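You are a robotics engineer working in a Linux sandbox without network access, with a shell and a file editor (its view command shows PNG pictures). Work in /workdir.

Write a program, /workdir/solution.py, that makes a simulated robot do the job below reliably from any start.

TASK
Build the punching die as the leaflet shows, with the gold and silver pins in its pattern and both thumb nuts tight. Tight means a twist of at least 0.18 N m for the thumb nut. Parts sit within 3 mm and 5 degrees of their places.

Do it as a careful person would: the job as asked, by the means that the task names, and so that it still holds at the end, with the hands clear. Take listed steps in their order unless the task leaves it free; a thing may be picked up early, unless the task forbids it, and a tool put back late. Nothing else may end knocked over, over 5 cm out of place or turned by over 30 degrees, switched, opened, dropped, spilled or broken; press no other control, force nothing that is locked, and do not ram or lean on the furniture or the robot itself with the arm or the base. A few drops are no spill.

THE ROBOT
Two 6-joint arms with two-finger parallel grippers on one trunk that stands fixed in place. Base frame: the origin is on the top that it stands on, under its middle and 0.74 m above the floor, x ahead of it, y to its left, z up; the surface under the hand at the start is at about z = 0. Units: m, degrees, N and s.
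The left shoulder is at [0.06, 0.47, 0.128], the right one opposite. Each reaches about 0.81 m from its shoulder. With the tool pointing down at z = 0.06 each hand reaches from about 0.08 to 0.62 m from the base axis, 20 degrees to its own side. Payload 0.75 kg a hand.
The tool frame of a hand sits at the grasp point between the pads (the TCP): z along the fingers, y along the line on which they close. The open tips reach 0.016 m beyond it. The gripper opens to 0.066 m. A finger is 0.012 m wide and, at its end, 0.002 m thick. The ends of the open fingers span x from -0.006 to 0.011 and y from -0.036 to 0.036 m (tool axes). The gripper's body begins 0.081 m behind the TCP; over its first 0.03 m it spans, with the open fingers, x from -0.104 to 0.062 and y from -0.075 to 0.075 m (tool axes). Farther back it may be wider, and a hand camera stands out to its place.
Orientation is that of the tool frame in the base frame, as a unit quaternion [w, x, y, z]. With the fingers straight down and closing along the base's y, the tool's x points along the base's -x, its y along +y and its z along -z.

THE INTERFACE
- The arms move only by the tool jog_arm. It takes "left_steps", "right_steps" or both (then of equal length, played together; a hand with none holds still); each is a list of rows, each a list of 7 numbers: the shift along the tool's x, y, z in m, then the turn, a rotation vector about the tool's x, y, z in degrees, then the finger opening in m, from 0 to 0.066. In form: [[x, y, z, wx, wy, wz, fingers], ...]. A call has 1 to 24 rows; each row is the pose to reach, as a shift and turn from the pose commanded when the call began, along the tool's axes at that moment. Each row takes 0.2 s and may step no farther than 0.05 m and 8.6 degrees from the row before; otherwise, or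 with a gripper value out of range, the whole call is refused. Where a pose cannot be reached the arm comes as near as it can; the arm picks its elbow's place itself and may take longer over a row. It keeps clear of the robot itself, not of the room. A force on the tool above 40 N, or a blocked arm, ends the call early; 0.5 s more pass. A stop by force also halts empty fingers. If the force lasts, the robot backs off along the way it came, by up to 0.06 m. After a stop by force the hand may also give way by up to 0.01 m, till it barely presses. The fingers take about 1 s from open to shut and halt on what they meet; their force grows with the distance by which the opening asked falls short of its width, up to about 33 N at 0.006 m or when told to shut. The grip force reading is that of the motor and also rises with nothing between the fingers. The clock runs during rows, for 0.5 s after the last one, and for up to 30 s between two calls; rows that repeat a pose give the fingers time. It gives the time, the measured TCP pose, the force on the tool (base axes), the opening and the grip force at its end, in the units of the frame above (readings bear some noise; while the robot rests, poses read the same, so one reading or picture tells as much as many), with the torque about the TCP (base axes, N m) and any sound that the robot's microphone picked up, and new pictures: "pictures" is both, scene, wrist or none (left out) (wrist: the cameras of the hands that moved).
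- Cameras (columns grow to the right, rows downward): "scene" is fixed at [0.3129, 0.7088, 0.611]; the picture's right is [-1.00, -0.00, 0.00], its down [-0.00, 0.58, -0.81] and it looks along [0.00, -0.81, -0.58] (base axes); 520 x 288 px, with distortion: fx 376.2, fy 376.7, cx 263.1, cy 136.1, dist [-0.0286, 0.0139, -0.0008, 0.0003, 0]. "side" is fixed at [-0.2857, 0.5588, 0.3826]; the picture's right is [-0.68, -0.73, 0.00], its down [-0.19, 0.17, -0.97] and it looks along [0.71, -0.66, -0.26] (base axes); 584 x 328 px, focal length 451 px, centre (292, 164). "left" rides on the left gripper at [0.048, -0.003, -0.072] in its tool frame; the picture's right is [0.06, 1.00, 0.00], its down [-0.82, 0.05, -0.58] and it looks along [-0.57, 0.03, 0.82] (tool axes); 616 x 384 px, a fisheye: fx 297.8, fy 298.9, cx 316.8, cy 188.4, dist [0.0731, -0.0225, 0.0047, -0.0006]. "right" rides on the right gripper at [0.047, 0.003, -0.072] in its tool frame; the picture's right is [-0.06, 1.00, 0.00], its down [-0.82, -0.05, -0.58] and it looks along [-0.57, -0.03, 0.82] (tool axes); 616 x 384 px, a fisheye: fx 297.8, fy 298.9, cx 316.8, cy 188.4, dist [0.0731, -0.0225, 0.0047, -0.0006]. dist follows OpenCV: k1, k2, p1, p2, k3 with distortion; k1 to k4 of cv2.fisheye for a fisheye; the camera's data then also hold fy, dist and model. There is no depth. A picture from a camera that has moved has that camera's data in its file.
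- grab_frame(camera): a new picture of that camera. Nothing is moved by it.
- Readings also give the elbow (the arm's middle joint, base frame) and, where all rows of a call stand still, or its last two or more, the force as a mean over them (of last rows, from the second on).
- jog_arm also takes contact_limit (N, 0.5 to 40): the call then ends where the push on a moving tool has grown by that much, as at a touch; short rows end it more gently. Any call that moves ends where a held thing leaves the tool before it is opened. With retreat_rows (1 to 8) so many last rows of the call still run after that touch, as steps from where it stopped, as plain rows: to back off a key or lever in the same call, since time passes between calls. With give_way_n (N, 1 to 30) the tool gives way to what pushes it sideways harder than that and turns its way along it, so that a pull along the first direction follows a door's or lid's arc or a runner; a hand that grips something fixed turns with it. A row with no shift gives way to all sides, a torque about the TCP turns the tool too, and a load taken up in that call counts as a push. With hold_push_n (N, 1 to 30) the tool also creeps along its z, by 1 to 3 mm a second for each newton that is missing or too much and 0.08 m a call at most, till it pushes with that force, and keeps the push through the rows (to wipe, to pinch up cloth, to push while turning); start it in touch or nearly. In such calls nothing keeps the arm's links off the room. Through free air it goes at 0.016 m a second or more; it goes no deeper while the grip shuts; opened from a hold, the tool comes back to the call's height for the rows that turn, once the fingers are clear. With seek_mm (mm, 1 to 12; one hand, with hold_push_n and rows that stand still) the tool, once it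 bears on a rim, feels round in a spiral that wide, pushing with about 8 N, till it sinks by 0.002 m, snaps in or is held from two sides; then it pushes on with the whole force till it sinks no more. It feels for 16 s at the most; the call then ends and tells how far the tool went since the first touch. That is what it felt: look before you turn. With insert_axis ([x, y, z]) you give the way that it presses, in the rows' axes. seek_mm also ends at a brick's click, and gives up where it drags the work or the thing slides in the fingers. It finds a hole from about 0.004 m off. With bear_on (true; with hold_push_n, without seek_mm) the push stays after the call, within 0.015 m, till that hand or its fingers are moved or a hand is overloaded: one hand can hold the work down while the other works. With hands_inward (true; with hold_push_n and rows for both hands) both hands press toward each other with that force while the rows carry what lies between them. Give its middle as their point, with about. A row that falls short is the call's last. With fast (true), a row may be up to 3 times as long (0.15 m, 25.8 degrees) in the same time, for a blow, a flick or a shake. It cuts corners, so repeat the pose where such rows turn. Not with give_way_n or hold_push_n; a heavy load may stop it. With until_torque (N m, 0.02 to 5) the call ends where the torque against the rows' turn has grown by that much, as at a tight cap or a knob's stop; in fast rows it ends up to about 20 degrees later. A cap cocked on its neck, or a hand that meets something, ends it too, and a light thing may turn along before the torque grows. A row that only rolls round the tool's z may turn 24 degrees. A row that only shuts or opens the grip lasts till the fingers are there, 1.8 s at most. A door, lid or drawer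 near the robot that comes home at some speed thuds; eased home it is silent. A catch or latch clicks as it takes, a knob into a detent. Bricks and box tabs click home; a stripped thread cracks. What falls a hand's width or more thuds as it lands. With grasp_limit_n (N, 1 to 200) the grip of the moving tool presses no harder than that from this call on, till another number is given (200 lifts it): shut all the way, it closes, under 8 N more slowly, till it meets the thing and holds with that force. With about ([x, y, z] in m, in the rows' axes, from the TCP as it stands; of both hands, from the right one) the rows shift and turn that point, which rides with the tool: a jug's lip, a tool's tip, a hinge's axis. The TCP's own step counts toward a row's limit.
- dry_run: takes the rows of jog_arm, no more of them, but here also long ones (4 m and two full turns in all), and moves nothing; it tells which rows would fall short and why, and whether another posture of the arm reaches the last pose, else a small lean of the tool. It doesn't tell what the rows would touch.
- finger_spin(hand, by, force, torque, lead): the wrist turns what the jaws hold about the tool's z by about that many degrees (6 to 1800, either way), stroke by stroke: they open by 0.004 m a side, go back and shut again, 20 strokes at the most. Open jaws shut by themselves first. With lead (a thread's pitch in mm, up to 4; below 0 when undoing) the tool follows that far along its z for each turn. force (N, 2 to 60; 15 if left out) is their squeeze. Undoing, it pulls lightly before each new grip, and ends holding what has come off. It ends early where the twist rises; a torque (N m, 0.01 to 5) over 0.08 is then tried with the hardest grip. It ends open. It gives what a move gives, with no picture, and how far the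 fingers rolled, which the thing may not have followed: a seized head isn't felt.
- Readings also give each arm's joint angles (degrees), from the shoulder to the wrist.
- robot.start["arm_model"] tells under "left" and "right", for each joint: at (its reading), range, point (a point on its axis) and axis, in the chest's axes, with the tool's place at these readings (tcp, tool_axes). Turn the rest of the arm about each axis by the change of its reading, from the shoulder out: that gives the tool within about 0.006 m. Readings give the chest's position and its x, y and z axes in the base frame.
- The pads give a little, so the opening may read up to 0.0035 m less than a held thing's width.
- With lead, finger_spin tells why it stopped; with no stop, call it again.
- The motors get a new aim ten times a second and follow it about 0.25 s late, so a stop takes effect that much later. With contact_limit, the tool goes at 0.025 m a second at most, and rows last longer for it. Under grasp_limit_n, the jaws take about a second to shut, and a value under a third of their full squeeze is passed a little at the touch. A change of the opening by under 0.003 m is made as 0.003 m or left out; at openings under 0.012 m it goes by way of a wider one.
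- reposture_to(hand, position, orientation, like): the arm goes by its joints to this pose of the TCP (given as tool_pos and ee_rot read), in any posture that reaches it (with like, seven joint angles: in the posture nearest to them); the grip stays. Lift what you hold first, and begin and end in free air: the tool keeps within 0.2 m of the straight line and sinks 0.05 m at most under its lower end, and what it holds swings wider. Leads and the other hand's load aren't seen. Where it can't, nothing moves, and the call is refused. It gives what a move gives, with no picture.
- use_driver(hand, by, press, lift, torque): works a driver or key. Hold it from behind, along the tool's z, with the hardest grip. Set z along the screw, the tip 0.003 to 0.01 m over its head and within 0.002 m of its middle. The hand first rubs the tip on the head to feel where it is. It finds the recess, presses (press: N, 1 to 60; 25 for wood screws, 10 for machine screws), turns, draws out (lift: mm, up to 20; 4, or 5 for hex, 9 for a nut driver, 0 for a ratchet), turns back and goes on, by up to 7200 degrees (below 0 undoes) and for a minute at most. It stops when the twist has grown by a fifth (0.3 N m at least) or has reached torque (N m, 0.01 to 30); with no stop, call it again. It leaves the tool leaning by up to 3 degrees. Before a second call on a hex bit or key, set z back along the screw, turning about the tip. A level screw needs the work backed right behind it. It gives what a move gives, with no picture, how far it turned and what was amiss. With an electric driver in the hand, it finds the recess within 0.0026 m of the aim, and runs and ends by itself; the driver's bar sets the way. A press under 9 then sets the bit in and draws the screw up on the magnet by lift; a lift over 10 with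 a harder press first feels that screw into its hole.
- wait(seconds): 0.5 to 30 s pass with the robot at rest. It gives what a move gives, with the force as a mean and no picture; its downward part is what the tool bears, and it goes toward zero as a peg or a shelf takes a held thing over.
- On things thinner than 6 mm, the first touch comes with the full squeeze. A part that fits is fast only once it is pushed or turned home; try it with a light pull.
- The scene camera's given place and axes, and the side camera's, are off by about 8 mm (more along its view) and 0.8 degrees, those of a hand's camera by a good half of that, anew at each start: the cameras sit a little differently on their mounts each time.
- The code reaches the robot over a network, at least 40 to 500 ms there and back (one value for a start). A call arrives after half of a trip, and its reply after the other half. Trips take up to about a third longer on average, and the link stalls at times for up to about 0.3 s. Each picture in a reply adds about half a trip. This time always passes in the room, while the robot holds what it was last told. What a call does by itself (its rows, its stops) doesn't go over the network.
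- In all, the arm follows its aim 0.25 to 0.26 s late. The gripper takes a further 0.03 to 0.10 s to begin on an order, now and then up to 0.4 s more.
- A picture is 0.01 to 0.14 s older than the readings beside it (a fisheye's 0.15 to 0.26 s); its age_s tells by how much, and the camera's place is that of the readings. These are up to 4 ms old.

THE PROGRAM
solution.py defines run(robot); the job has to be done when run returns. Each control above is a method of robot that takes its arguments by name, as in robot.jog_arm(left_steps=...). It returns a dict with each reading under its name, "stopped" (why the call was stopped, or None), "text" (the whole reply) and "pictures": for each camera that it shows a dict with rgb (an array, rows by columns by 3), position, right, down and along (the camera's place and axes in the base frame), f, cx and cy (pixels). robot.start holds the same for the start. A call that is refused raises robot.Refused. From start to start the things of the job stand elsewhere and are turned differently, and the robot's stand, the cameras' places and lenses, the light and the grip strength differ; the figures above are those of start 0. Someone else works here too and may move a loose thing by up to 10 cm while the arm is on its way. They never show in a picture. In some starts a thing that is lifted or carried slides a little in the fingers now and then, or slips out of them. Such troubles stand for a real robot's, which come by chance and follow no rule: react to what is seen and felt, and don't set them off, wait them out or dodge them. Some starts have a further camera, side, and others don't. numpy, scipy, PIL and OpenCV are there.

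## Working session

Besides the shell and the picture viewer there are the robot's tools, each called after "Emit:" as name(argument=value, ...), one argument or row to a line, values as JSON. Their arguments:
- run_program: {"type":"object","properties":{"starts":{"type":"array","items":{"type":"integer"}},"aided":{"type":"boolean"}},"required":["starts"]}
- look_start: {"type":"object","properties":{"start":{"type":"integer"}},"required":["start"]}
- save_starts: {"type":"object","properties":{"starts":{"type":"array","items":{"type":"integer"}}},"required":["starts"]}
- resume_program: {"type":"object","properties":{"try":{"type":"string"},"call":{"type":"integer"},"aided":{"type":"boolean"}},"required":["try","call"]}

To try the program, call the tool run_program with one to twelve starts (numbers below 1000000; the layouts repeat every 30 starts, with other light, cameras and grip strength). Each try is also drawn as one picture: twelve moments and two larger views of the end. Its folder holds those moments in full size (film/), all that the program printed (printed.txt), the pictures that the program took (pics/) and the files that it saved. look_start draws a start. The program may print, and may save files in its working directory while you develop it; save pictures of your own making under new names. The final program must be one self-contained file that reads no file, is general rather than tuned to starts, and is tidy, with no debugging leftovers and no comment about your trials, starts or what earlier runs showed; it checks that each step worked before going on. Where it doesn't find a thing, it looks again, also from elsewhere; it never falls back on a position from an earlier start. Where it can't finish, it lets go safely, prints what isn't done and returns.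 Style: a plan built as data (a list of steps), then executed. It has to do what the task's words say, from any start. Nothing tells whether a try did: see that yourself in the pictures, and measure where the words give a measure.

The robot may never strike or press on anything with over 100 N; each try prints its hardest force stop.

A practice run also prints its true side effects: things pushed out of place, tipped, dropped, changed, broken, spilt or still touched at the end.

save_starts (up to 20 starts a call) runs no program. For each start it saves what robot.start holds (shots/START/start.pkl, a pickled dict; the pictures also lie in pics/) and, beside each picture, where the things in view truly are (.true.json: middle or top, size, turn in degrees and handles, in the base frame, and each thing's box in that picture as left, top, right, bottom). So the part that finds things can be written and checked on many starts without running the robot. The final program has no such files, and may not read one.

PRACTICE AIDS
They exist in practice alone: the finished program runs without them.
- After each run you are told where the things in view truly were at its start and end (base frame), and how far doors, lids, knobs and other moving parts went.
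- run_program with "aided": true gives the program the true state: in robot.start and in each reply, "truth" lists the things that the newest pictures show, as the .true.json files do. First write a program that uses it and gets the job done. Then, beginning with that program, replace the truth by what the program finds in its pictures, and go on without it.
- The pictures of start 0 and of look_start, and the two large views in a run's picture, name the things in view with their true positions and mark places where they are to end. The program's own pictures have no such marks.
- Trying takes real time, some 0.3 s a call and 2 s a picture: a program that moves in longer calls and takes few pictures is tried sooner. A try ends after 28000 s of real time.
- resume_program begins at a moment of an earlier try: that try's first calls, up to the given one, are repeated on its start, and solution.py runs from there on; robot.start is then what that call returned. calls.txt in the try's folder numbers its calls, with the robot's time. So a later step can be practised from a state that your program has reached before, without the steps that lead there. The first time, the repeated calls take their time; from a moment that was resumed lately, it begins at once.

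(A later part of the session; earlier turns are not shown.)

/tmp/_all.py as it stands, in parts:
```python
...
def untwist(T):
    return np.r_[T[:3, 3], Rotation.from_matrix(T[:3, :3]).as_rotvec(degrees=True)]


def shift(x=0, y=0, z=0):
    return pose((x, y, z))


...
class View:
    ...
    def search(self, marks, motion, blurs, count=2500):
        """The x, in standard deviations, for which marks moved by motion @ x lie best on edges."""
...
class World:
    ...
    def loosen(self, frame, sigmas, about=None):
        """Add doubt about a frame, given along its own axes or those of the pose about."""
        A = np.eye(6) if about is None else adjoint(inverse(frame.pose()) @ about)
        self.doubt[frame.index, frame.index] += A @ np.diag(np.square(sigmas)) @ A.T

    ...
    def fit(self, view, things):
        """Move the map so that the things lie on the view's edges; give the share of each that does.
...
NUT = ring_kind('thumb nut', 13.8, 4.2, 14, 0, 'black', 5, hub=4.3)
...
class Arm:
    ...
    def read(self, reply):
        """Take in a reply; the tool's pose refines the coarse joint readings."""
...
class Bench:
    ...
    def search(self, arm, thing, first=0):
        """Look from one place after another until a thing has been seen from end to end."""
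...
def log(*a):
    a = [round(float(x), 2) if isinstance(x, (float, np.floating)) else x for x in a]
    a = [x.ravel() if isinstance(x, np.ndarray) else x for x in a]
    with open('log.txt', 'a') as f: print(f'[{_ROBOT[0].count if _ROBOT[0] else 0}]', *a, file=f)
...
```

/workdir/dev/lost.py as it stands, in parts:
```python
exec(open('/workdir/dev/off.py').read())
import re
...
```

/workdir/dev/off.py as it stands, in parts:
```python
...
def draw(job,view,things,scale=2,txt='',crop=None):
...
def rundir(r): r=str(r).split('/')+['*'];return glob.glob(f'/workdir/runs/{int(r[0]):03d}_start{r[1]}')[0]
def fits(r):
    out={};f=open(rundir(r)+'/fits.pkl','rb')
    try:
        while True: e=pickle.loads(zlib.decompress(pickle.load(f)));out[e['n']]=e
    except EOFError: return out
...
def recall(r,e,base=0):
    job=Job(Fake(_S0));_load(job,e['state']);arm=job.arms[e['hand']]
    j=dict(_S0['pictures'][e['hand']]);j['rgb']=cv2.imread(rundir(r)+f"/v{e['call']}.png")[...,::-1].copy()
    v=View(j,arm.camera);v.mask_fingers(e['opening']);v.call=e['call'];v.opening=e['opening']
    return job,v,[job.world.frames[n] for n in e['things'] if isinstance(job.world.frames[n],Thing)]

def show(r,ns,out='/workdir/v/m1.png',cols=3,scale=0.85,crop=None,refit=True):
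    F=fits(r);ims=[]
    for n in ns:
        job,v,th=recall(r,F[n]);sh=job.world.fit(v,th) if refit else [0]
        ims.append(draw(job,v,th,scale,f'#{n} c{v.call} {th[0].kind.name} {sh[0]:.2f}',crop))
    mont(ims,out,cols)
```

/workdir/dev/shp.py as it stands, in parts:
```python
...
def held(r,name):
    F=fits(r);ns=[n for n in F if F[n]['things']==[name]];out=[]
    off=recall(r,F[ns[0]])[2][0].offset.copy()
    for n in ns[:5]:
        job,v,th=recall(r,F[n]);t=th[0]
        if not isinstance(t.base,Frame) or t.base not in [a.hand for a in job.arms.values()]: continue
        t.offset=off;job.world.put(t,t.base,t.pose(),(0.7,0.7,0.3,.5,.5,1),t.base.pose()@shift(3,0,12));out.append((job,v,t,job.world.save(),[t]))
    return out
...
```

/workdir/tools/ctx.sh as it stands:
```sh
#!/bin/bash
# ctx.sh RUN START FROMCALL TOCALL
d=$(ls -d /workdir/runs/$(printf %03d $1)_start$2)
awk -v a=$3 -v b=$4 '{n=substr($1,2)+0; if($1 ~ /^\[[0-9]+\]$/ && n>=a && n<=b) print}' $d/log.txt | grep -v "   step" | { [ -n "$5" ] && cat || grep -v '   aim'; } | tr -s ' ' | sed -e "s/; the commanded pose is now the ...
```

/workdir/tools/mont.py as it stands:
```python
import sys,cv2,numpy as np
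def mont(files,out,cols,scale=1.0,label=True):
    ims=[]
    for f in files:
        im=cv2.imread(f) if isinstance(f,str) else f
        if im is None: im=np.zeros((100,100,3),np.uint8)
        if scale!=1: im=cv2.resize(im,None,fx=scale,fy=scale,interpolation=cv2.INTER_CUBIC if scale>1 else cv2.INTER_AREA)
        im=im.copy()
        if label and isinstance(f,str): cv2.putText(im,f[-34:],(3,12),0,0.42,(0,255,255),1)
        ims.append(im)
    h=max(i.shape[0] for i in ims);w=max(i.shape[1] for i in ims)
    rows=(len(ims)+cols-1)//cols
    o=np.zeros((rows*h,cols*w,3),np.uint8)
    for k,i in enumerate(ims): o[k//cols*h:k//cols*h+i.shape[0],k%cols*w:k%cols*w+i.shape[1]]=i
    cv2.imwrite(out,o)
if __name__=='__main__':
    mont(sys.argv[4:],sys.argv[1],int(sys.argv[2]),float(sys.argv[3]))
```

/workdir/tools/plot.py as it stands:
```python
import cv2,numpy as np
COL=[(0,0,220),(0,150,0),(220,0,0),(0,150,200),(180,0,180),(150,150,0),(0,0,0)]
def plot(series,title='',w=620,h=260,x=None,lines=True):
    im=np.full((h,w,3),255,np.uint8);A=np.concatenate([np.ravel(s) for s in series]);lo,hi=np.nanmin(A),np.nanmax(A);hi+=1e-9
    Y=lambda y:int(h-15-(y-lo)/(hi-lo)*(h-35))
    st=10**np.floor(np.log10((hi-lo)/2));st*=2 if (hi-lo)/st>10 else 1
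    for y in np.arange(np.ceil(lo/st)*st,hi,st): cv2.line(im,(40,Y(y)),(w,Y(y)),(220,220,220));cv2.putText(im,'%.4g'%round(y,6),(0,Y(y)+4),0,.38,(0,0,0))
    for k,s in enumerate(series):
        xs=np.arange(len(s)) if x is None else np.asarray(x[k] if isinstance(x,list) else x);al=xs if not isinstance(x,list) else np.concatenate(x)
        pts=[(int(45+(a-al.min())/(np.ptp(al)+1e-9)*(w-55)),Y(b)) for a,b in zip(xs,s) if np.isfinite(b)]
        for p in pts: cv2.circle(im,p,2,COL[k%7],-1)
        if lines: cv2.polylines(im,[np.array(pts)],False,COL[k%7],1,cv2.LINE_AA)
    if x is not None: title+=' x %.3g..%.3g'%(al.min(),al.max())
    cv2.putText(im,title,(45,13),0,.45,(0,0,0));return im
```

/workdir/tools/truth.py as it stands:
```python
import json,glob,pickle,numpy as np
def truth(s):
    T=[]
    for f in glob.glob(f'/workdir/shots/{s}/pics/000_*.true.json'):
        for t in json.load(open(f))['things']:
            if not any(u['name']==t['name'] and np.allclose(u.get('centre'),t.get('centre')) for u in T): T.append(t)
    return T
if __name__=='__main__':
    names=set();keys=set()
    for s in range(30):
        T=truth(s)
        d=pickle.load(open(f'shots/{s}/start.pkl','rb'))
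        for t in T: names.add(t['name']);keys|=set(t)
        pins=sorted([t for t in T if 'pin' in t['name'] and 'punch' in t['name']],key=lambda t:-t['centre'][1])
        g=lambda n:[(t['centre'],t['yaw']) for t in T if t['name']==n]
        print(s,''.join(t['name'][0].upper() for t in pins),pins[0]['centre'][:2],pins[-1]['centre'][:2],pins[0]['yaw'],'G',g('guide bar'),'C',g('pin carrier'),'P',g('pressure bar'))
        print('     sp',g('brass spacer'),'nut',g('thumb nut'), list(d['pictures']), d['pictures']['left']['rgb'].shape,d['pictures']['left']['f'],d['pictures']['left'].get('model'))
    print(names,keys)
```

View /workdir/v/m1.png

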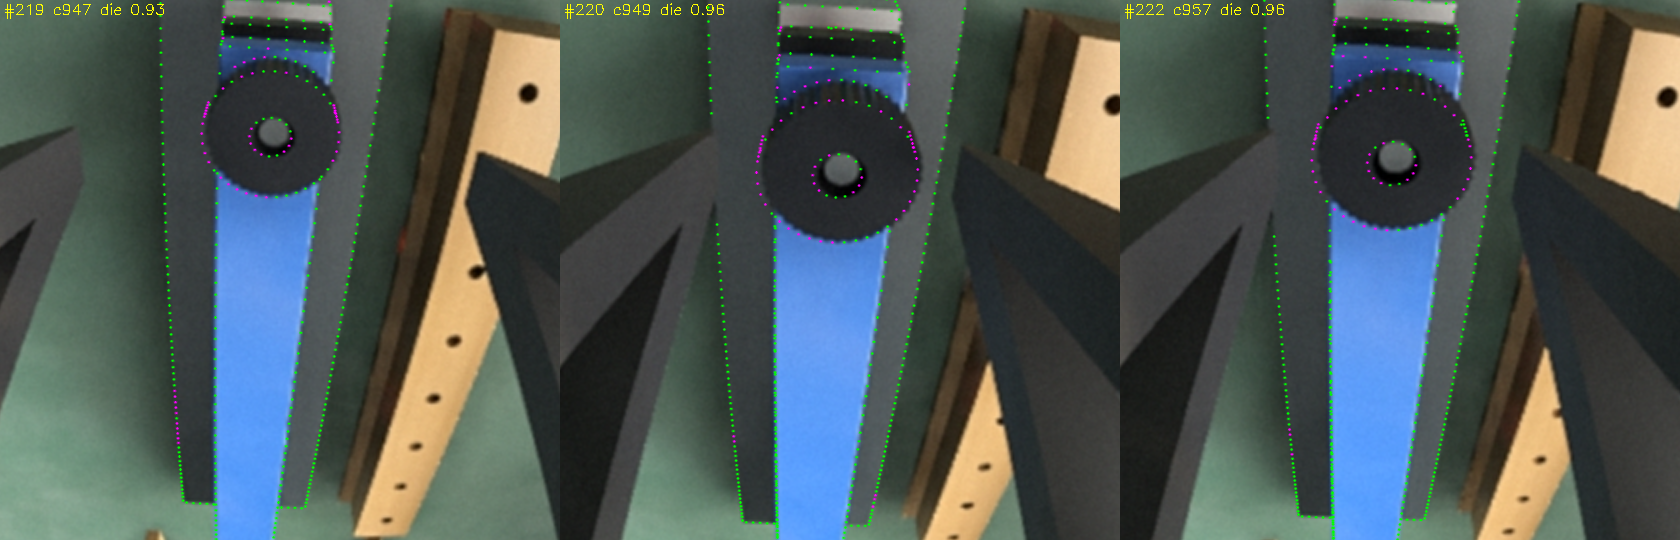

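```bash
cd /workdir && cat > /tmp/a.py <<'E'
exec(open('/workdir/dev/off.py').read())
r='33/113';F=fits(r);ims=[]
for n,z in ((220,None),(220,81),(220,84)):
    job,v,th=recall(r,F[n])
    nut=[t for t in th if t.kind is NUT and t.offset[0,3]>0][0]
    if z: nut.offset=shift(121.9,0,z)
    sh=job.world.fit(v,th); print(n,z,sh[th.index(nut)],untwist(nut.offset), np.sqrt(np.diag(job.world.doubt)[nut.index]))
    ims.append(draw(job,v,th,5,f'{z}',(265,85,375,195)))
r='33/119';F=fits(r)
for n,z in ((211,None),(211,81),(211,84)):
    job,v,th=recall(r,F[n])
    nut=[t for t in th if t.kind is NUT and t.offset[0,3]>0][0]
    if z: nut.offset=shift(121.9,0,z)
    sh=job.world.fit(v,th); print(n,z,sh[th.index(nut)],untwist(nut.offset), np.sqrt(np.diag(job.world.doubt)[nut.index]))
    ims.append(draw(job,v,th,5,f'{z}',(265,85,375,195)))
mont(ims,'/workdir/v/m1.png',3)
E
python3 /tmp/a.py; cat src/b_shape.py | sed -n 1,130p
```

```text
220 None 0.32317346373437844 [122.12   0.25  82.5   -0.     0.01  -0.  ] [0.1  0.09 0.32 0.05 0.05 0.1 ]
220 81 0.3570890871018104 [121.89  -0.02  81.44  -0.    -0.     0.  ] [0.1  0.09 0.32 0.05 0.05 0.1 ]
220 84 0.22888771048623466 [121.9   -0.01  83.82  -0.     0.     0.  ] [0.1  0.09 0.36 0.05 0.05 0.1 ]
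211 None 0.30420299838147213 [121.89   0.28  82.88  -0.     0.01   0.  ] [0.1  0.09 0.34 0.05 0.05 0.1 ]
211 81 0.3119566691207315 [121.89  -0.01  81.53   0.    -0.     0.  ] [0.1  0.09 0.35 0.05 0.05 0.1 ]
211 84 0.3318270444672956 [121.9   -0.02  83.71   0.    -0.    -0.  ] [0.1  0.09 0.34 0.05 0.05 0.1 ]
# ---------------------------------------------------------------- shapes

class Shape:
    """Points along the edges of a body.

    boxes are (length, width, bottom, top), cylinders (x, y, radius, bottom, top) and
    their chamfers at the bottom and the top,
    holes and rims (x, y, radius, height); a hole is darker than the face around it.
    lines are (start, end, count) and show from all sides.
    """

    def __init__(self, boxes=(), cylinders=(), holes=(), rims=(), lines=()):
        self.boxes = np.array([[[-a / 2, -b / 2, c], [a / 2, b / 2, d]] for a, b, c, d in boxes])
        self.cylinders, unit, rows, flanks = [], np.eye(3), [], []

        def add(points, step, face, other_face, dark=0):
            columns = [np.broadcast_to(v, points.shape) for v in (points, step, face, other_face)]
            rows.append(np.c_[(*columns, np.full(len(points), dark))])

        def line(start, end, count, face, other_face):
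            step = np.subtract(end, start) / count
            add(start + step * (np.arange(count)[:, None] + 0.5), step, face, other_face)

        def circle(x, y, radius, z):
            count = int(np.clip(radius * 3.5, 16, 40))
            angle = np.arange(count) * 2 * np.pi / count
            out = np.c_[np.cos(angle), np.sin(angle), np.zeros(count)]
            return out * radius + (x, y, z), np.cross(unit[2], out) * radius * angle[1], out

        for box in self.boxes:
            for i, j, k in ((0, 1, 2), (1, 2, 0), (2, 0, 1)):
                for u, v in ((0, 0), (0, 1), (1, 0), (1, 1)):
                    start = unit[j] * box[u, j] + unit[k] * box[v, k]
                    line(start + unit[i] * box[0, i], start + unit[i] * box[1, i],
                         int(max(3, (box[1, i] - box[0, i]) / 4)),
                         unit[j] * (2 * u - 1), unit[k] * (2 * v - 1))
        for x, y, radius, bottom, top, *chamfers in cylinders:
            for z, way, chamfer in zip((bottom, top), (-1, 1), chamfers):
                points, step, out = circle(x, y, radius, z - way * chamfer)
                add(points, step, out, way * unit[2] + out * (chamfer > 0))
                if chamfer:
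                    points, step, out = circle(x, y, radius - chamfer, z)
                    add(points, step, way * unit[2], way * unit[2] + out)
            bottom, top = bottom + chamfers[0], top - chamfers[1]
            self.cylinders.append((x, y, radius, bottom, top))
            count = int(max(3, (top - bottom) / 1.5))
            step = (top - bottom) / count
            flanks += [(x, y, radius, bottom + step * (i + 0.5), step, side)
                       for i in range(count) for side in (-1, 1)]
        for dark, circles in enumerate((rims, holes)):
            for ring in circles:
                add(*circle(*ring)[:2], unit[2], unit[2], dark)
        for start, end, count in lines:
            line(start, end, count, unit[2], -unit[2])
        self.rows, self.flanks = np.vstack(rows), np.array(flanks).reshape(-1, 6)

    def outline(self, eye):
        """Edge points that face the eye, the step to the next point, and which lie on a hole."""
        sight = eye - self.rows[:, :3]
        facing = np.maximum((sight * self.rows[:, 6:9]).sum(1), (sight * self.rows[:, 9:12]).sum(1))
        rows = self.rows[facing > 0.18 * np.linalg.norm(sight, axis=1)]
        x, y, radius, z, step, side = self.flanks.T
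        reach = np.hypot(eye[0] - x, eye[1] - y) + 1e-9
        angle = np.arctan2(eye[1] - y, eye[0] - x) + side * np.arccos(np.minimum(radius / reach, 1))
        flanks = np.c_[x + radius * np.cos(angle), y + radius * np.sin(angle), z]
        return (np.vstack([rows[:, :3], flanks]), np.vstack([rows[:, 3:6], np.outer(step, (0, 0, 1))]),
                np.r_[rows[:, 12], 0 * z] > 0)

    def hides(self, points, eye, skin=0.15):
        """Which points cannot be seen from the eye because of this shape."""
        way, hidden = eye - points, np.zeros(len(points), bool)
        way[np.abs(way) < 1e-6] = 1e-6
        for low, high in self.boxes:
            a, b = (low + skin - points) / way, (high - skin - points) / way
            enter, leave = np.minimum(a, b).max(1), np.maximum(a, b).min(1)
            hidden |= (leave > np.maximum(enter, 0)) & (enter < 1)
        for x, y, radius, bottom, top in self.cylinders:
            off, square = points[:, :2] - (x, y), (way[:, :2] ** 2).sum(1)
            middle = -(off * way[:, :2]).sum(1) / square
            half = np.sqrt(np.maximum(middle ** 2 - ((off ** 2).sum(1) - (radius - skin) ** 2) / square, 0))
            a, b = (bottom + skin - points[:, 2]) / way[:, 2], (top - skin - points[:, 2]) / way[:, 2]
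            enter = np.maximum(middle - half, np.minimum(a, b))
            leave = np.minimum(middle + half, np.maximum(a, b))
            hidden |= (leave > np.maximum(enter, 0)) & (enter < 1)
        return hidden

    def distance(self, points):
        """How far the nearest of the points is from this shape; below zero inside it."""
        gaps = [np.maximum(low - points, points - high) for low, high in self.boxes]
        gaps += [np.c_[np.hypot(*(points[:, :2] - (x, y)).T) - radius,
                       np.maximum(bottom - points[:, 2], points[:, 2] - top)]
                 for x, y, radius, bottom, top in self.cylinders]
        return min((np.linalg.norm(np.maximum(g, 0), axis=1) + np.minimum(g.max(1), 0)).min() for g in gaps)


# Corners of the finger on the +y side in the tool frame, y counted from its pad.
FINGER_TIP = np.array([3.6, 0, 16])
FINGER = FINGER_TIP + np.array([[-25.17, 5.49, -56], [-4.87, -0.1, 0], [4.87, -0.05, 0],
                                [4.87, 2.22, 0], [16.61, 26.78, -58]])


def finger_corners(opening):
    return [(FINGER + (0, opening / 2, 0)) * (1, side, 1) for side in (-1, 1)]


def gripper_points(opening):
    """Points over the fingers, the camera and the underside of the gripper, in the tool frame."""
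    up, a, b, side = (v.ravel() for v in np.meshgrid((0, 6, 14, 24, 36, 50, 62, 76, 90), (0, 0.5, 1),
                                                     (0, 0.33, 0.67, 1), (-1, 1)))
    thickness = np.interp(up, (0, 55, 62), (2.2, 26, 42))
    fingers = np.c_[-4.9 - 0.36 * up + a * (9.8 + 0.56 * up), side * (opening / 2 + b * thickness), -up]
    camera = [(x, y, -84) for x in (30, 44, 58) for y in (-21, -7, 7, 21)]
    body = [(x, y, -97) for x in np.linspace(-108, 58, 12) for y in np.linspace(-75, 75, 11)]
    return np.vstack([fingers, camera, body]) + FINGER_TIP


def finger_shape(opening):
    lines = []
    for far, tip_far, tip_near, tip_outer, near in finger_corners(opening):
        for a, b, start, end, count in ((tip_outer, near, 0.03, 0.75, 40), (tip_far, far, 0.06, 0.75, 40),
                                        (tip_near, tip_far, 0.15, 0.85, 10)):
            lines.append((a + (b - a) * start, a + (b - a) * end, count))
    return Shape(lines=lines)


# ---------------------------------------------------------------- pictures

class View:
    """One picture of a hand's fisheye camera; free marks what the fingers leave in sight."""
```

View /workdir/v/m1.png

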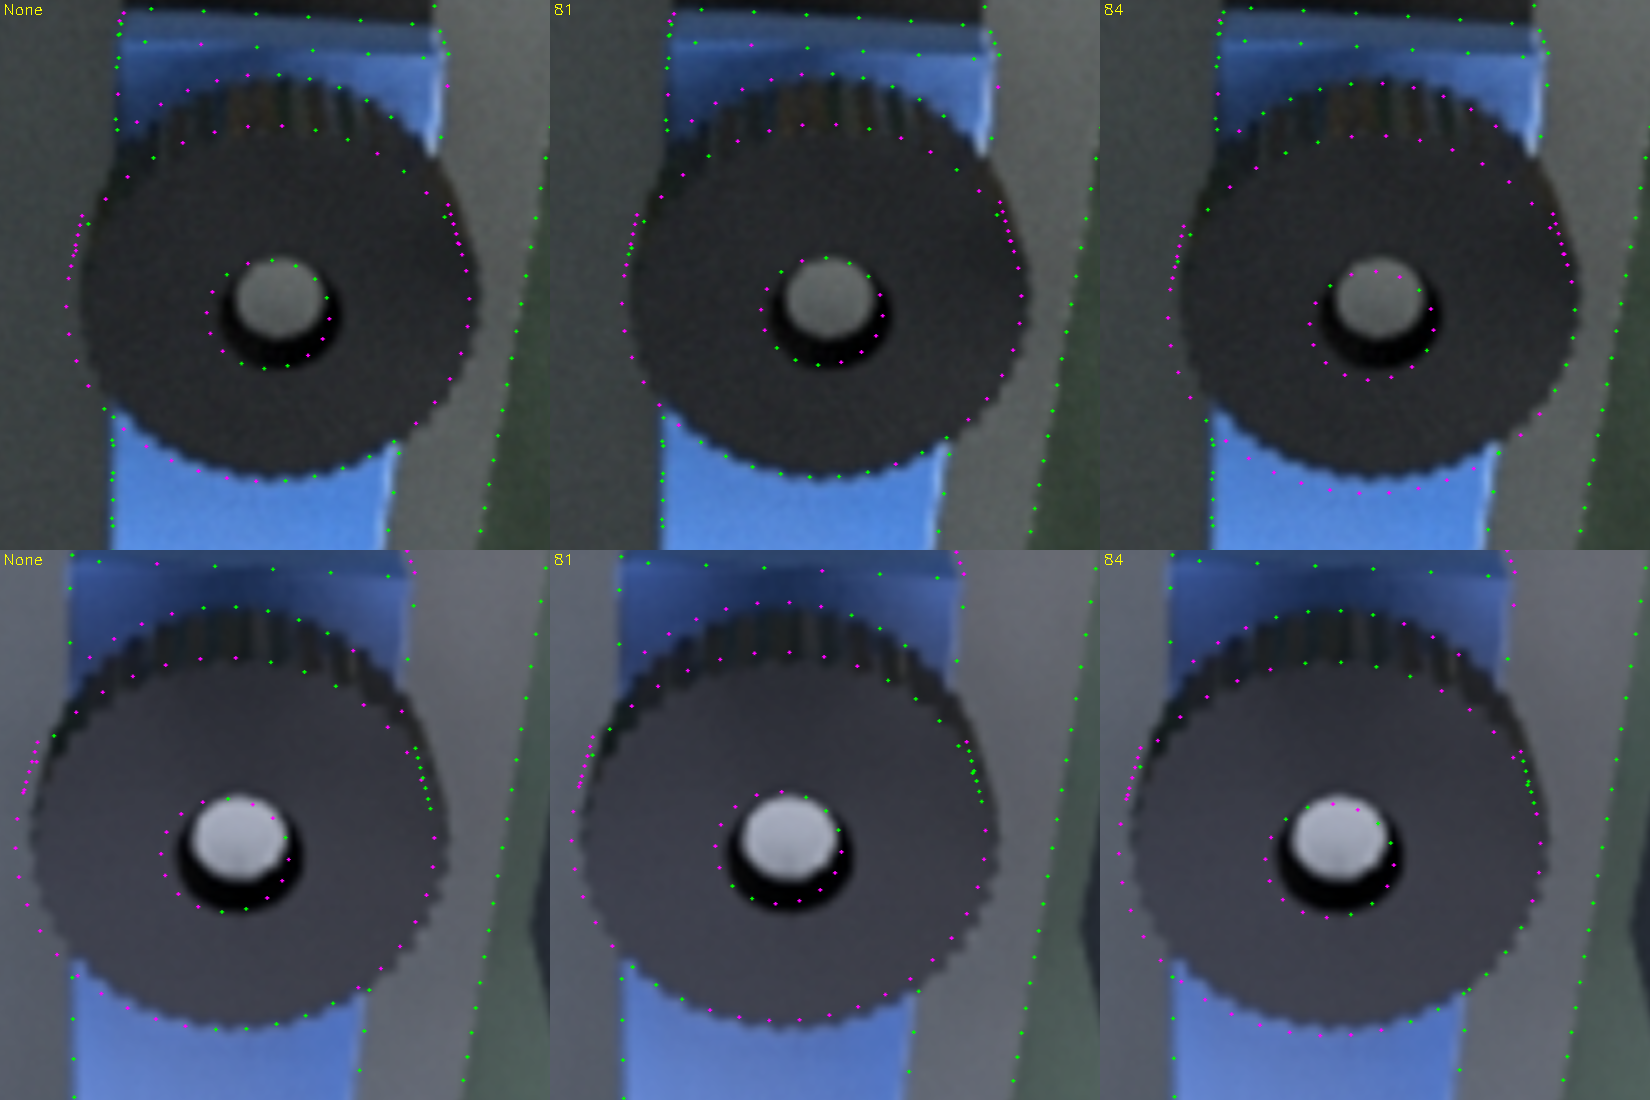

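```bash
cd /workdir && cat > /tmp/a.py <<'E'
exec(open('/workdir/dev/off.py').read())
for r,ns in (('33/113',(219,220,222)),('33/119',(210,211,213))):
  F=fits(r)
  for n in ns:
   for sg in ((0.5,0.5,1,0,0,0),(0.5,0.5,1,1,1,0)):
    job,v,th=recall(r,F[n])
    nut=[t for t in th if t.kind is NUT and t.offset[0,3]>0][0]
    job.world.loosen(nut,sg)
    sh=job.world.fit(v,th); print(r,n,sh[th.index(nut)].round(2),untwist(nut.offset), np.sqrt(np.diag(job.world.doubt)[nut.index]))
E
python3 /tmp/a.py; grep -n "STEP 24" runs/033_start124/log.txt;  W=220 tools/ctx.sh 33 124 495 565 | head -120
```

```text
33/113 219 0.88 [121.76  -0.54  81.59  -0.     0.01  -0.  ] [0.24 0.15 0.57 0.05 0.05 0.1 ]
33/113 219 0.89 [121.71  -0.55  81.41   0.34  -0.31  -0.  ] [0.29 0.22 0.6  0.85 0.79 0.1 ]
33/113 220 0.84 [121.99  -0.58  82.18  -0.     0.01  -0.  ] [0.21 0.13 0.42 0.05 0.05 0.1 ]
33/113 220 0.85 [122.    -0.54  82.15   0.42  -0.17  -0.  ] [0.26 0.19 0.44 0.78 0.74 0.1 ]
33/113 222 0.83 [121.94  -0.65  82.07  -0.     0.01  -0.  ] [0.21 0.13 0.43 0.05 0.05 0.1 ]
33/113 222 0.86 [121.91  -0.63  81.96   0.35  -0.11  -0.  ] [0.27 0.2  0.46 0.79 0.73 0.1 ]
33/119 210 0.9 [121.72  -0.69  82.51  -0.     0.01   0.  ] [0.21 0.15 0.53 0.05 0.05 0.1 ]
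33/119 210 0.92 [121.77  -0.67  82.53   0.39  -0.31  -0.  ] [0.27 0.22 0.56 0.83 0.72 0.1 ]
33/119 211 0.92 [121.9   -0.7   82.88  -0.     0.01   0.  ] [0.18 0.13 0.39 0.05 0.05 0.1 ]
33/119 211 0.93 [121.96  -0.68  82.93   0.35  -0.26  -0.  ] [0.25 0.19 0.41 0.72 0.64 0.1 ]
33/119 213 0.95 [121.89  -0.74  82.93  -0.     0.01   0.  ] [0.18 0.13 0.38 0.05 0.05 0.1 ]
33/119 213 0.95 [121.93  -0.73  82.95   0.25  -0.12  -0.  ] [0.25 0.19 0.4  0.71 0.62 0.1 ]
665:[505] STEP 24 mount pressure bar right die 0 92 75 t 860.5 real 857.46 08:51:13
[497] dip 10.66 told 8.66 left 5.37
[498] dip 10.66 told 11.66 left -0.95
[499] fit#151 silver:0.73 prior 0.9 n 84
[499] held [ 6.04 0.37 42.1 ] [ 0.05 0.14 -0.36] w 11.8
[499] dipped 0 [ 0.52 0.19 -7.67]
[501] dip 5.0 told 3.0 left 3.01
[502] dip 5.0 told 6.01 left 0.5
[502] seated 0.5
[505] fit#152 die:0.91 guide :0.86 pin ca:0.79 gold p:0.56 silver:0.66 silver:0.70 prior 1.1 n 274
[505] mounted 0.66 [ 0.14 -0.09 -0.18 0.01 0.01 0. ]
[505] STEP 24 mount pressure bar right die 0 92 75 t 860.5 real 857.46 08:51:13
[505] choose 1.15 65.18 [ 31.5 9.89 119.43 -0.66 53.69 34.55]
[505] choose 1.15 65.18 [ 31.5 9.89 119.43 -0.66 53.69 34.55]
[505] pick pressure bar
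[509] fit#153 pressu:0.97 prior 1.9 n 111
[511] fit#154 pressu:0.98 prior 1.2 n 109
[512] dip 18.04 told 16.04 left 3.49
[513] dip 18.04 told 19.53 left -0.74
[514] fit#155 pressu:0.93 prior 1.0 n 112
[514] closed in [ 0.96 -0.75 0.72 -0.01 -0.07 0.15]
[515] grip 23.6
[517] fit#156 pressu:0.95 prior 0.4 n 112
[517] held [-1.84 -0.06 -1.72] [-0.46 0.16 -0.45 -0.46 -0.3 0.67] w 23.6
[517] choose 8.11 5.62 [ 61.35 33.87 67.71 -0.72 81.2 -29.23]
[517] thread pressure bar
[520] fit#157 die:0.79 guide :0.92 pin ca:0.90 silver:0.74 gold p:0.65 silver:0.78 prior 1.3 n 276
[520] fit#158 pressu:0.96 prior 1.7 n 111
[520] held [-0.61 -0.11 -2.55] [ 1.22 0.32 -1.15 1.23 -0.43 -0.5 ] w 23.6
[526] dip 10.74 told 8.74 left 9.06
[527] dip 10.74 told 11.74 left 9.06
[528] fit#159 pressu:0.96 prior 1.1 n 111
[528] held [ 0.01 -0.19 -2.33] [ 0.62 -0.1 -0.71 0.64 -0.06 1.13] w 23.6
[528] dipped 0 [ 0.45 -0.2 1.36 0.46 -0.09 0.36]
[530] fit#160 die:0.78 guide :0.90 pin ca:0.88 silver:0.78 gold p:0.69 silver:0.72 prior 0.7 n 282
[530] fit#161 pressu:0.96 prior 0.7 n 111
[530] held [ 0.34 -0.16 -2.68] [ 0.33 0.14 -0.19 0.33 -0.07 -0.49] w 23.6
[533] dip 10.57 told 8.57 left 9.24
[534] dip 10.57 told 11.57 left 9.23
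[536] fit#162 pressu:0.97 prior 1.1 n 111
[536] held [ 0.56 -0.23 -2.39] [ 0.2 0.08 -1.06 0.24 -0.21 1.63] w 23.6
[536] dipped 1 [-1.95 -0.02 -2.52 -1.95 -0.38 -3.17]
[538] fit#163 die:0.56 guide :0.61 pin ca:0.50 buffer:0.03 silver:0.76 gold p:0.68 silver:0.77 prior 3.4 n 389
[538] fit#164 pressu:0.15 prior 0.9 n 111
[538] fit#165 pressu:0.20 prior 5.0 n 100
[538] TROUBLE the pressure bar has slipped
[545] fit#166 pressu:0.51 prior 1.9 n 129
[545] fit#167 pressu:0.00 prior 1.9 n 129
[545] fit#168 pressu:0.40 prior 1.0 n 50
[547] fit#169 pressu:0.41 prior 2.3 n 143
[547] fit#170 pressu:0.46 prior 3.2 n 64
[550] fit#171 pressu:0.65 prior 1.9 n 249
[550] fit#172 pressu:0.61 prior 2.6 n 241
[550] found again pressure bar [229.58 8.16 13.81 0.71 0.79 74.59]
[550] choose 15.21 8.86 [69.28 26.7 92.04 0.36 64.38 -6.41]
[550] choose 15.21 8.86 [69.28 26.7 92.04 0.36 64.38 -6.41]
[550] pick pressure bar
[553] fit#173 pressu:0.45 prior 4.8 n 104
[553] fit#174 pressu:0.51 prior 3.1 n 131
[555] fit#175 pressu:0.08 prior 0.6 n 135
[555] fit#176 pressu:0.53 prior 6.5 n 98
[557] dip 18.44 told 16.44 left 2.93
[558] dip 18.44 told 19.38 left -0.37
[559] fit#177 pressu:0.45 prior 1.9 n 99
[559] closed in [-0.4 0.02 0.11 -0.12 -0. -0.36]
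[560] grip 16.7
[560] TROUBLE the fingers missed the pressure bar
[565] choose 14.59 3.19 [69.25 37.63 73. 0.11 73.93 4.33]
[565] choose 14.59 3.19 [69.25 37.63 73. 0.11 73.93 4.33]
[565] pick pressure bar
```

```bash
cd /workdir && cat > /tmp/a.py <<'E'
exec(open('/workdir/dev/off.py').read())
show('33/124',[159,161,162,163,166,171],cols=3,scale=0.9)
import pickle
M=pickle.load(open(rundir('33/124')+'/moves.pkl','rb'))
for m in M:
    if 521<=m['call']<=540: print(m['call'],m['hand'],len(m['rows']),m['after']-m['before'],m['rows'][-1]-m['after'],m['w'],m['F'])
E
python3 /tmp/a.py;  W=220 tools/ctx.sh 33 124 520 537 1
```

```text
521 right 6 [-6.93  6.17 -7.44  0.17  0.78 -7.2 ] [-0.01 -0.58  0.27 -0.01 -0.52 -0.14] 23.599999999999998 [1.0, 1.3, 1.3]
522 right 2 [-0.04 -0.01  0.09  0.07 -0.12 -0.08] [ 0.03 -1.49 -0.41  0.2  -0.32 -0.21] 23.599999999999998 [0.2, 0.0, -1.5]
523 right 2 [ 0.01 -0.15  0.07  0.31 -0.08 -0.26] [-0.01 -2.64 -0.39  0.02  0.03 -0.02] 23.599999999999998 [3.5, 7.1, -0.5]
524 right 2 [ 0.02 -0.05  0.07 -0.15 -0.09  0.39] [-0.03 -1.45 -0.39  0.    0.04 -0.08] 23.599999999999998 [2.8, 4.3, -0.3]
525 right 2 [ 0.01  0.02 -0.02 -0.08 -0.05 -0.11] [-0.01 -1.52 -0.31  0.1  -0.01 -0.21] 23.599999999999998 [2.4, 4.3, -1.0]
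526 right 5 [ 0.05  0.26 -0.12  0.02  0.16  0.01] [-0.05  0.33 -0.2  -0.   -0.22 -0.05] 23.599999999999998 [-0.5, -2.2, 10.3]
527 right 2 [0. 0. 0. 0. 0. 0.] [-0.05  0.67 -0.2  -0.   -0.22 -0.05] 23.599999999999998 [-2.2, -2.8, 12.8]
529 right 7 [ 6.8  -6.6   7.6  -0.02 -1.13  6.78] [ 0.04 -2.82  0.26  0.05 -0.36  0.03] 23.599999999999998 [3.2, 8.0, -0.2]
531 right 6 [-6.86  6.19 -7.22  0.27  0.67 -7.12] [-0.03 -0.37 -0.06 -0.07 -0.23  0.12] 23.599999999999998 [0.1, 1.4, 1.0]
532 right 2 [-0.04  0.05 -0.    0.08 -0.21  0.04] [ 0.04 -1.58 -0.34 -0.08 -0.26  0.2 ] 23.599999999999998 [-0.7, -1.1, -1.8]
533 right 5 [ 0.03  0.16 -0.03  0.02  0.05 -0.05] [-0.03  0.41 -0.32 -0.02 -0.08  0.07] 23.599999999999998 [-2.7, -4.7, 6.1]
534 right 2 [ 0.    0.06 -0.11  0.    0.1   0.  ] [-0.03  0.68 -0.21 -0.02 -0.18  0.06] 23.599999999999998 [-3.5, -7.4, 8.7]
535 right 24 [ 0.03  0.43 -0.05  0.22 -0.42  0.  ] [-0.03 -0.47 -0.29 -0.22  0.38  0.02] 23.599999999999998 [-1.3, -1.6, -0.9]
537 right 7 [ 5.83 -7.27  7.81 -0.6  -2.03  8.01] [ 0.94 -2.81  0.27  0.35  0.86 -1.09] 28.9 [11.7, 17.5, -3.0]
539 left 2 [ 0.04 -0.75  0.09  0.11 -0.01 -0.2 ] [-0.01 -0.77 -0.57 -0.12  0.05  0.2 ] 22.8 [-0.5, 1.0, -3.2]
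540 left 2 [-0.06 -0.28 -0.03 -0.01 -0.02  0.01] [ 0.1  -1.23 -0.44  0.    0.06 -0.02] 22.8 [1.5, -0.5, -1.9]
[520] fit#157 die:0.79 guide :0.92 pin ca:0.90 silver:0.74 gold p:0.65 silver:0.78 prior 1.3 n 276
[520] fit#158 pressu:0.96 prior 1.7 n 111
[520] held [-0.61 -0.11 -2.55] [ 1.22 0.32 -1.15 1.23 -0.43 -0.5 ] w 23.6
[521] aim [-0.26 0.66 -0.31 -0.75 0.66 0.31 0.14 -0.14 0.12] 2.26
[522] aim [-0.44 0.63 -0.08 -0.79 0.63 0.08 0.04 -0.16 0.08] 1.87
[523] aim [ 0.11 0.02 0.34 0.71 0.02 -0.34 -0.16 -0.4 -0.14] 2.81
[524] aim [ 0.54 0.13 0.31 -0.33 0.13 -0.31 -0.14 -0.25 0.2 ] 2.91
[525] aim [-0.06 0.03 0.33 -0.35 0.03 -0.33 -0.15 -0.15 0.07] 2.82
[526] dip 10.74 told 8.74 left 9.06
[527] dip 10.74 told 11.74 left 9.06
[528] fit#159 pressu:0.96 prior 1.1 n 111
[528] held [ 0.01 -0.19 -2.33] [ 0.62 -0.1 -0.71 0.64 -0.06 1.13] w 23.6
[528] dipped 0 [ 0.45 -0.2 1.36 0.46 -0.09 0.36]
[530] fit#160 die:0.78 guide :0.90 pin ca:0.88 silver:0.78 gold p:0.69 silver:0.72 prior 0.7 n 282
[530] fit#161 pressu:0.96 prior 0.7 n 111
[530] held [ 0.34 -0.16 -2.68] [ 0.33 0.14 -0.19 0.33 -0.07 -0.49] w 23.6
[531] aim [-0.13 0.54 0.14 0.61 0.55 -0.14 -0.07 -0.1 -0.17] 2.81
[532] aim [-0.38 -0.12 0.62 -0.04 -0.11 -0.62 -0.29 -0.06 -0.08] 2.43
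[533] dip 10.57 told 8.57 left 9.24
[534] dip 10.57 told 11.57 left 9.23
[536] fit#162 pressu:0.97 prior 1.1 n 111
[536] held [ 0.56 -0.23 -2.39] [ 0.2 0.08 -1.06 0.24 -0.21 1.63] w 23.6
[536] dipped 1 [-1.95 -0.02 -2.52 -1.95 -0.38 -3.17]
```

View /workdir/v/m1.png

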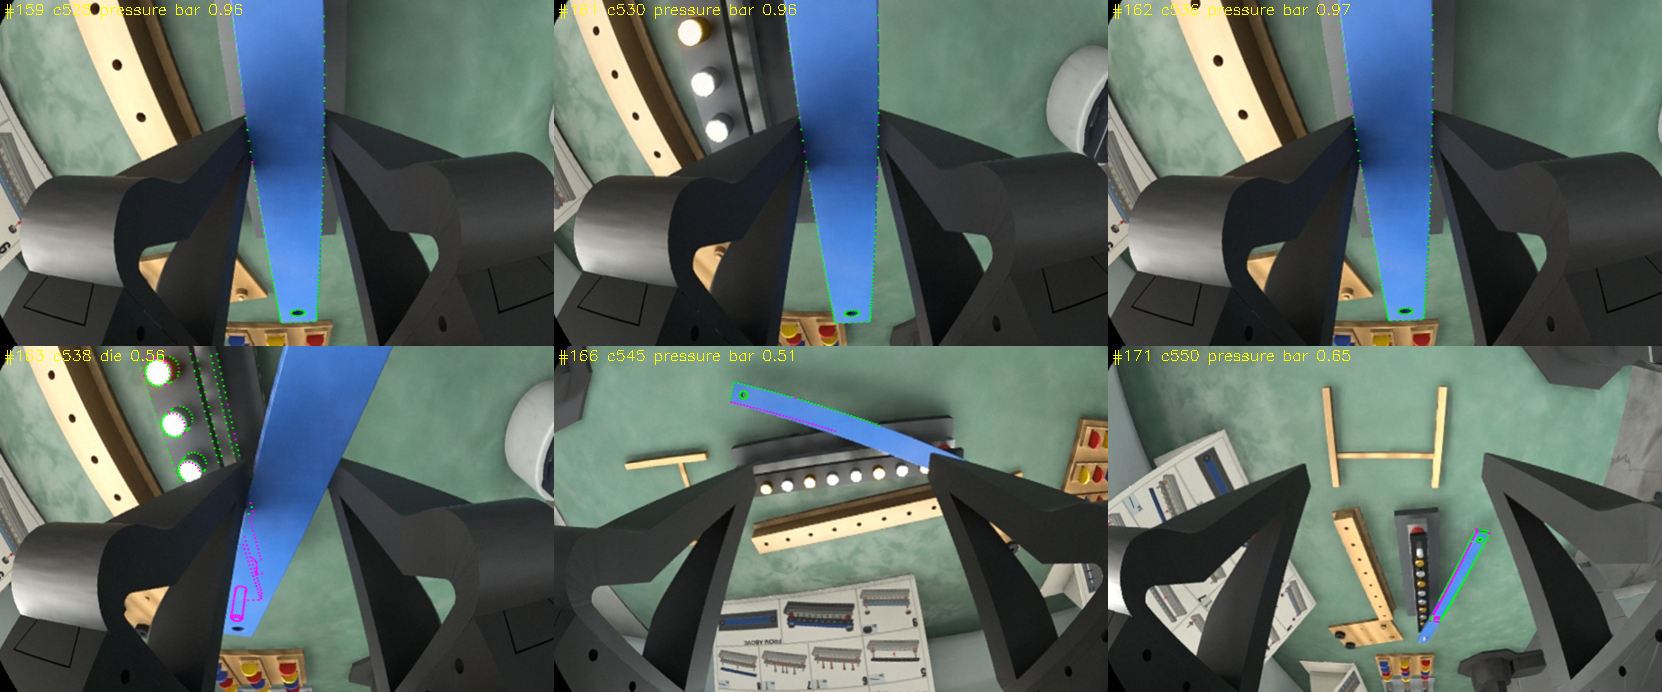

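```bash
cd /workdir && cat > /tmp/b.py <<'E'
import glob,re,numpy as np
np.set_printoptions(precision=1,suppress=True,linewidth=200)
for d in sorted(glob.glob('/workdir/runs/03[13]_start*')):
    L=open(d+'/log.txt').read().split('\n');on=False;out=[];held=[]
    for l in L:
        if 'STEP' in l: on='pressure bar' in l and 'mount' in l
        if not on: continue
        nums=lambda s:np.array(s.split(),float)
        if ' held ' in l: held.append(nums(re.search(r'held \[([^\]]*)\]',l)[1])[[0,2]])
        if 'dipped' in l:
            v=nums(re.search(r'dipped \d+ \[([^\]]*)\]',l)[1]);out.append(f'({v[0]:.1f} y{v[1]:.1f},{v[4]:.1f} z{v[2]:.1f},{v[5]:.1f})')
        if 'worked' in l: out.append('W')
        if 'TROUBLE' in l: out.append('T')
    print(d[-7:],' '.join(out),'|',' '.join(f'{h[0]:.1f}/{h[1]:.1f}' for h in held))
E
python3 /tmp/b.py
```

```text
_start1 (0.6 y0.1,-0.3 z-1.6,0.1) (0.0 y-0.0,-0.5 z-4.3,-6.5) W | -0.0/-1.2 0.1/-1.1 0.3/-1.1 0.4/-1.0 0.5/-1.1 0.7/-0.9
tart104 (0.3 y0.3,0.0 z0.6,-0.0) (-0.6 y-0.6,-0.8 z0.3,0.4) (-1.6 y0.3,-0.1 z-7.3,-6.7) W | -0.2/-1.1 -0.1/-1.9 0.2/-1.6 0.5/-2.0 0.7/-1.7 0.8/-2.0 1.1/-1.8 1.2/-1.6
tart105 (0.4 y-0.3,-0.2 z0.1,0.4) (1.2 y1.1,0.7 z-7.1,-5.1) W | -0.5/-2.2 -0.1/-2.9 0.0/-2.6 0.3/-3.0 0.4/-2.6 0.5/-2.5
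tart106 (0.2 y-0.2,-0.4 z0.2,0.2) (0.5 y0.9,0.4 z-11.3,-9.6) W W W | -0.3/-0.7 0.3/-1.4 0.2/-1.0 0.5/-0.7 0.5/-0.7 0.4/-0.7 0.4/-0.8 0.3/-0.8
tart107 (-0.3 y-0.7,-0.4 z-7.2,-8.4) W | -0.1/-0.7 -0.1/-0.6 0.5/-0.9 1.1/-0.9
tart108  | 
tart109 (0.2 y-0.3,-0.8 z0.3,1.5) (0.6 y-1.0,-0.6 z0.6,1.2) (0.5 y0.3,0.2 z-8.6,-7.2) W | 1.2/-2.3 1.6/-3.0 2.0/-2.7 2.3/-3.1 2.5/-2.9 2.6/-3.4 4.2/-2.9 4.2/-2.9
tart110 (0.5 y1.0,0.6 z0.8,-0.4) (-1.4 y2.0,2.7 z-0.0,-0.5) (-1.9 y-0.6,-1.5 z-8.3,-11.9) W | -1.0/-1.2 -0.5/-1.7 -0.2/-1.7 0.2/-1.8 0.5/-1.7 0.8/-2.0 0.9/-2.0 1.0/-1.9
tart111 (0.8 y0.1,-0.1 z-0.2,-0.3) (2.1 y-0.2,-0.7 z-4.1,-4.3) W | -0.0/-1.5 0.7/-1.7 0.6/-1.7 1.0/-1.6 0.9/-1.8 0.8/-1.8
_start9 (0.1 y-0.2,-0.4 z0.4,1.6) (-0.4 y-0.0,0.4 z0.6,1.1) (0.1 y0.4,0.1 z-7.9,-7.0) W | -1.8/-1.6 -1.5/-1.9 -1.2/-2.0 -0.9/-2.2 -0.6/-2.2 -0.5/-2.4 0.9/-2.2 0.8/-2.3
tart112 (0.3 y0.3,0.5 z2.2,1.1) (0.1 y0.8,0.6 z-5.1,-6.4) W | -0.2/-0.5 0.8/-1.4 1.4/-1.5 1.6/-1.6 2.9/-1.0 3.3/-0.9
tart113 (-1.0 y0.0,-0.9 z0.6,0.3) (0.6 y0.5,-0.2 z-6.4,-5.3) W | -1.0/-1.7 0.1/-2.2 0.8/-2.0 1.1/-2.4 1.3/-2.1 1.6/-2.0
tart114 (0.8 y1.0,0.4 z-6.6,-5.7) W | -1.2/-1.9 -0.2/-1.9 -0.4/-2.0 -0.5/-2.0
tart115 (-0.2 y0.2,-0.7 z1.5,2.3) (1.1 y-0.7,-1.7 z1.2,2.2) (2.8 y0.4,-0.1 z-10.9,-5.5) W W | 0.2/-3.4 -0.0/-3.8 0.3/-3.6 0.3/-3.9 0.5/-3.7 0.5/-3.4 0.2/-2.6 -0.0/-2.3 -0.1/-1.9
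tart116 (0.1 y0.0,0.1 z1.3,0.6) (-1.5 y0.2,-0.1 z-3.0,-4.2) W W | -1.4/-0.3 -1.1/-0.6 -0.9/-0.5 -0.8/-0.6 -0.7/-0.6 -0.6/-0.5 -0.6/-0.5
tart117 (0.1 y0.1,-0.5 z-0.0,0.1) (2.0 y1.1,0.7 z-4.4,-3.0) W | -1.3/-1.1 -0.5/-2.0 -0.1/-1.6 0.4/-2.0 0.6/-1.6 0.6/-1.5
tart118 (0.7 y-0.4,0.6 z1.6,0.7) (0.3 y0.4,1.1 z1.1,0.9) (0.9 y-0.4,-0.1 z-8.8,-8.2) W | -1.6/-2.1 -0.8/-2.9 0.1/-2.7 0.3/-3.1 0.8/-2.9 0.9/-3.3 2.8/-2.8 3.0/-2.8
tart119 (0.2 y1.1,0.3 z-9.5,-7.8) W | -1.1/-0.1 -1.0/-0.7 -0.0/-0.8 -0.3/-0.8
tart120 (-0.0 y-0.5,-0.3 z0.1,-0.3) (2.1 y0.9,0.7 z-3.8,-4.6) W | -0.4/-2.5 0.6/-2.5 0.8/-2.6 1.1/-2.5 1.2/-2.7 1.2/-2.8
  File "/tmp/b.py", line 9, in <module>
    if ' held ' in l: held.append(nums(re.search(r'held \[([^\]]*)\]',l)[1])[[0,2]])
                                       ~~~~~~~~~~~~~~~~~~~~~~~~~~~~~~~~~^^^
TypeError: 'NoneType' object is not subscriptable
```

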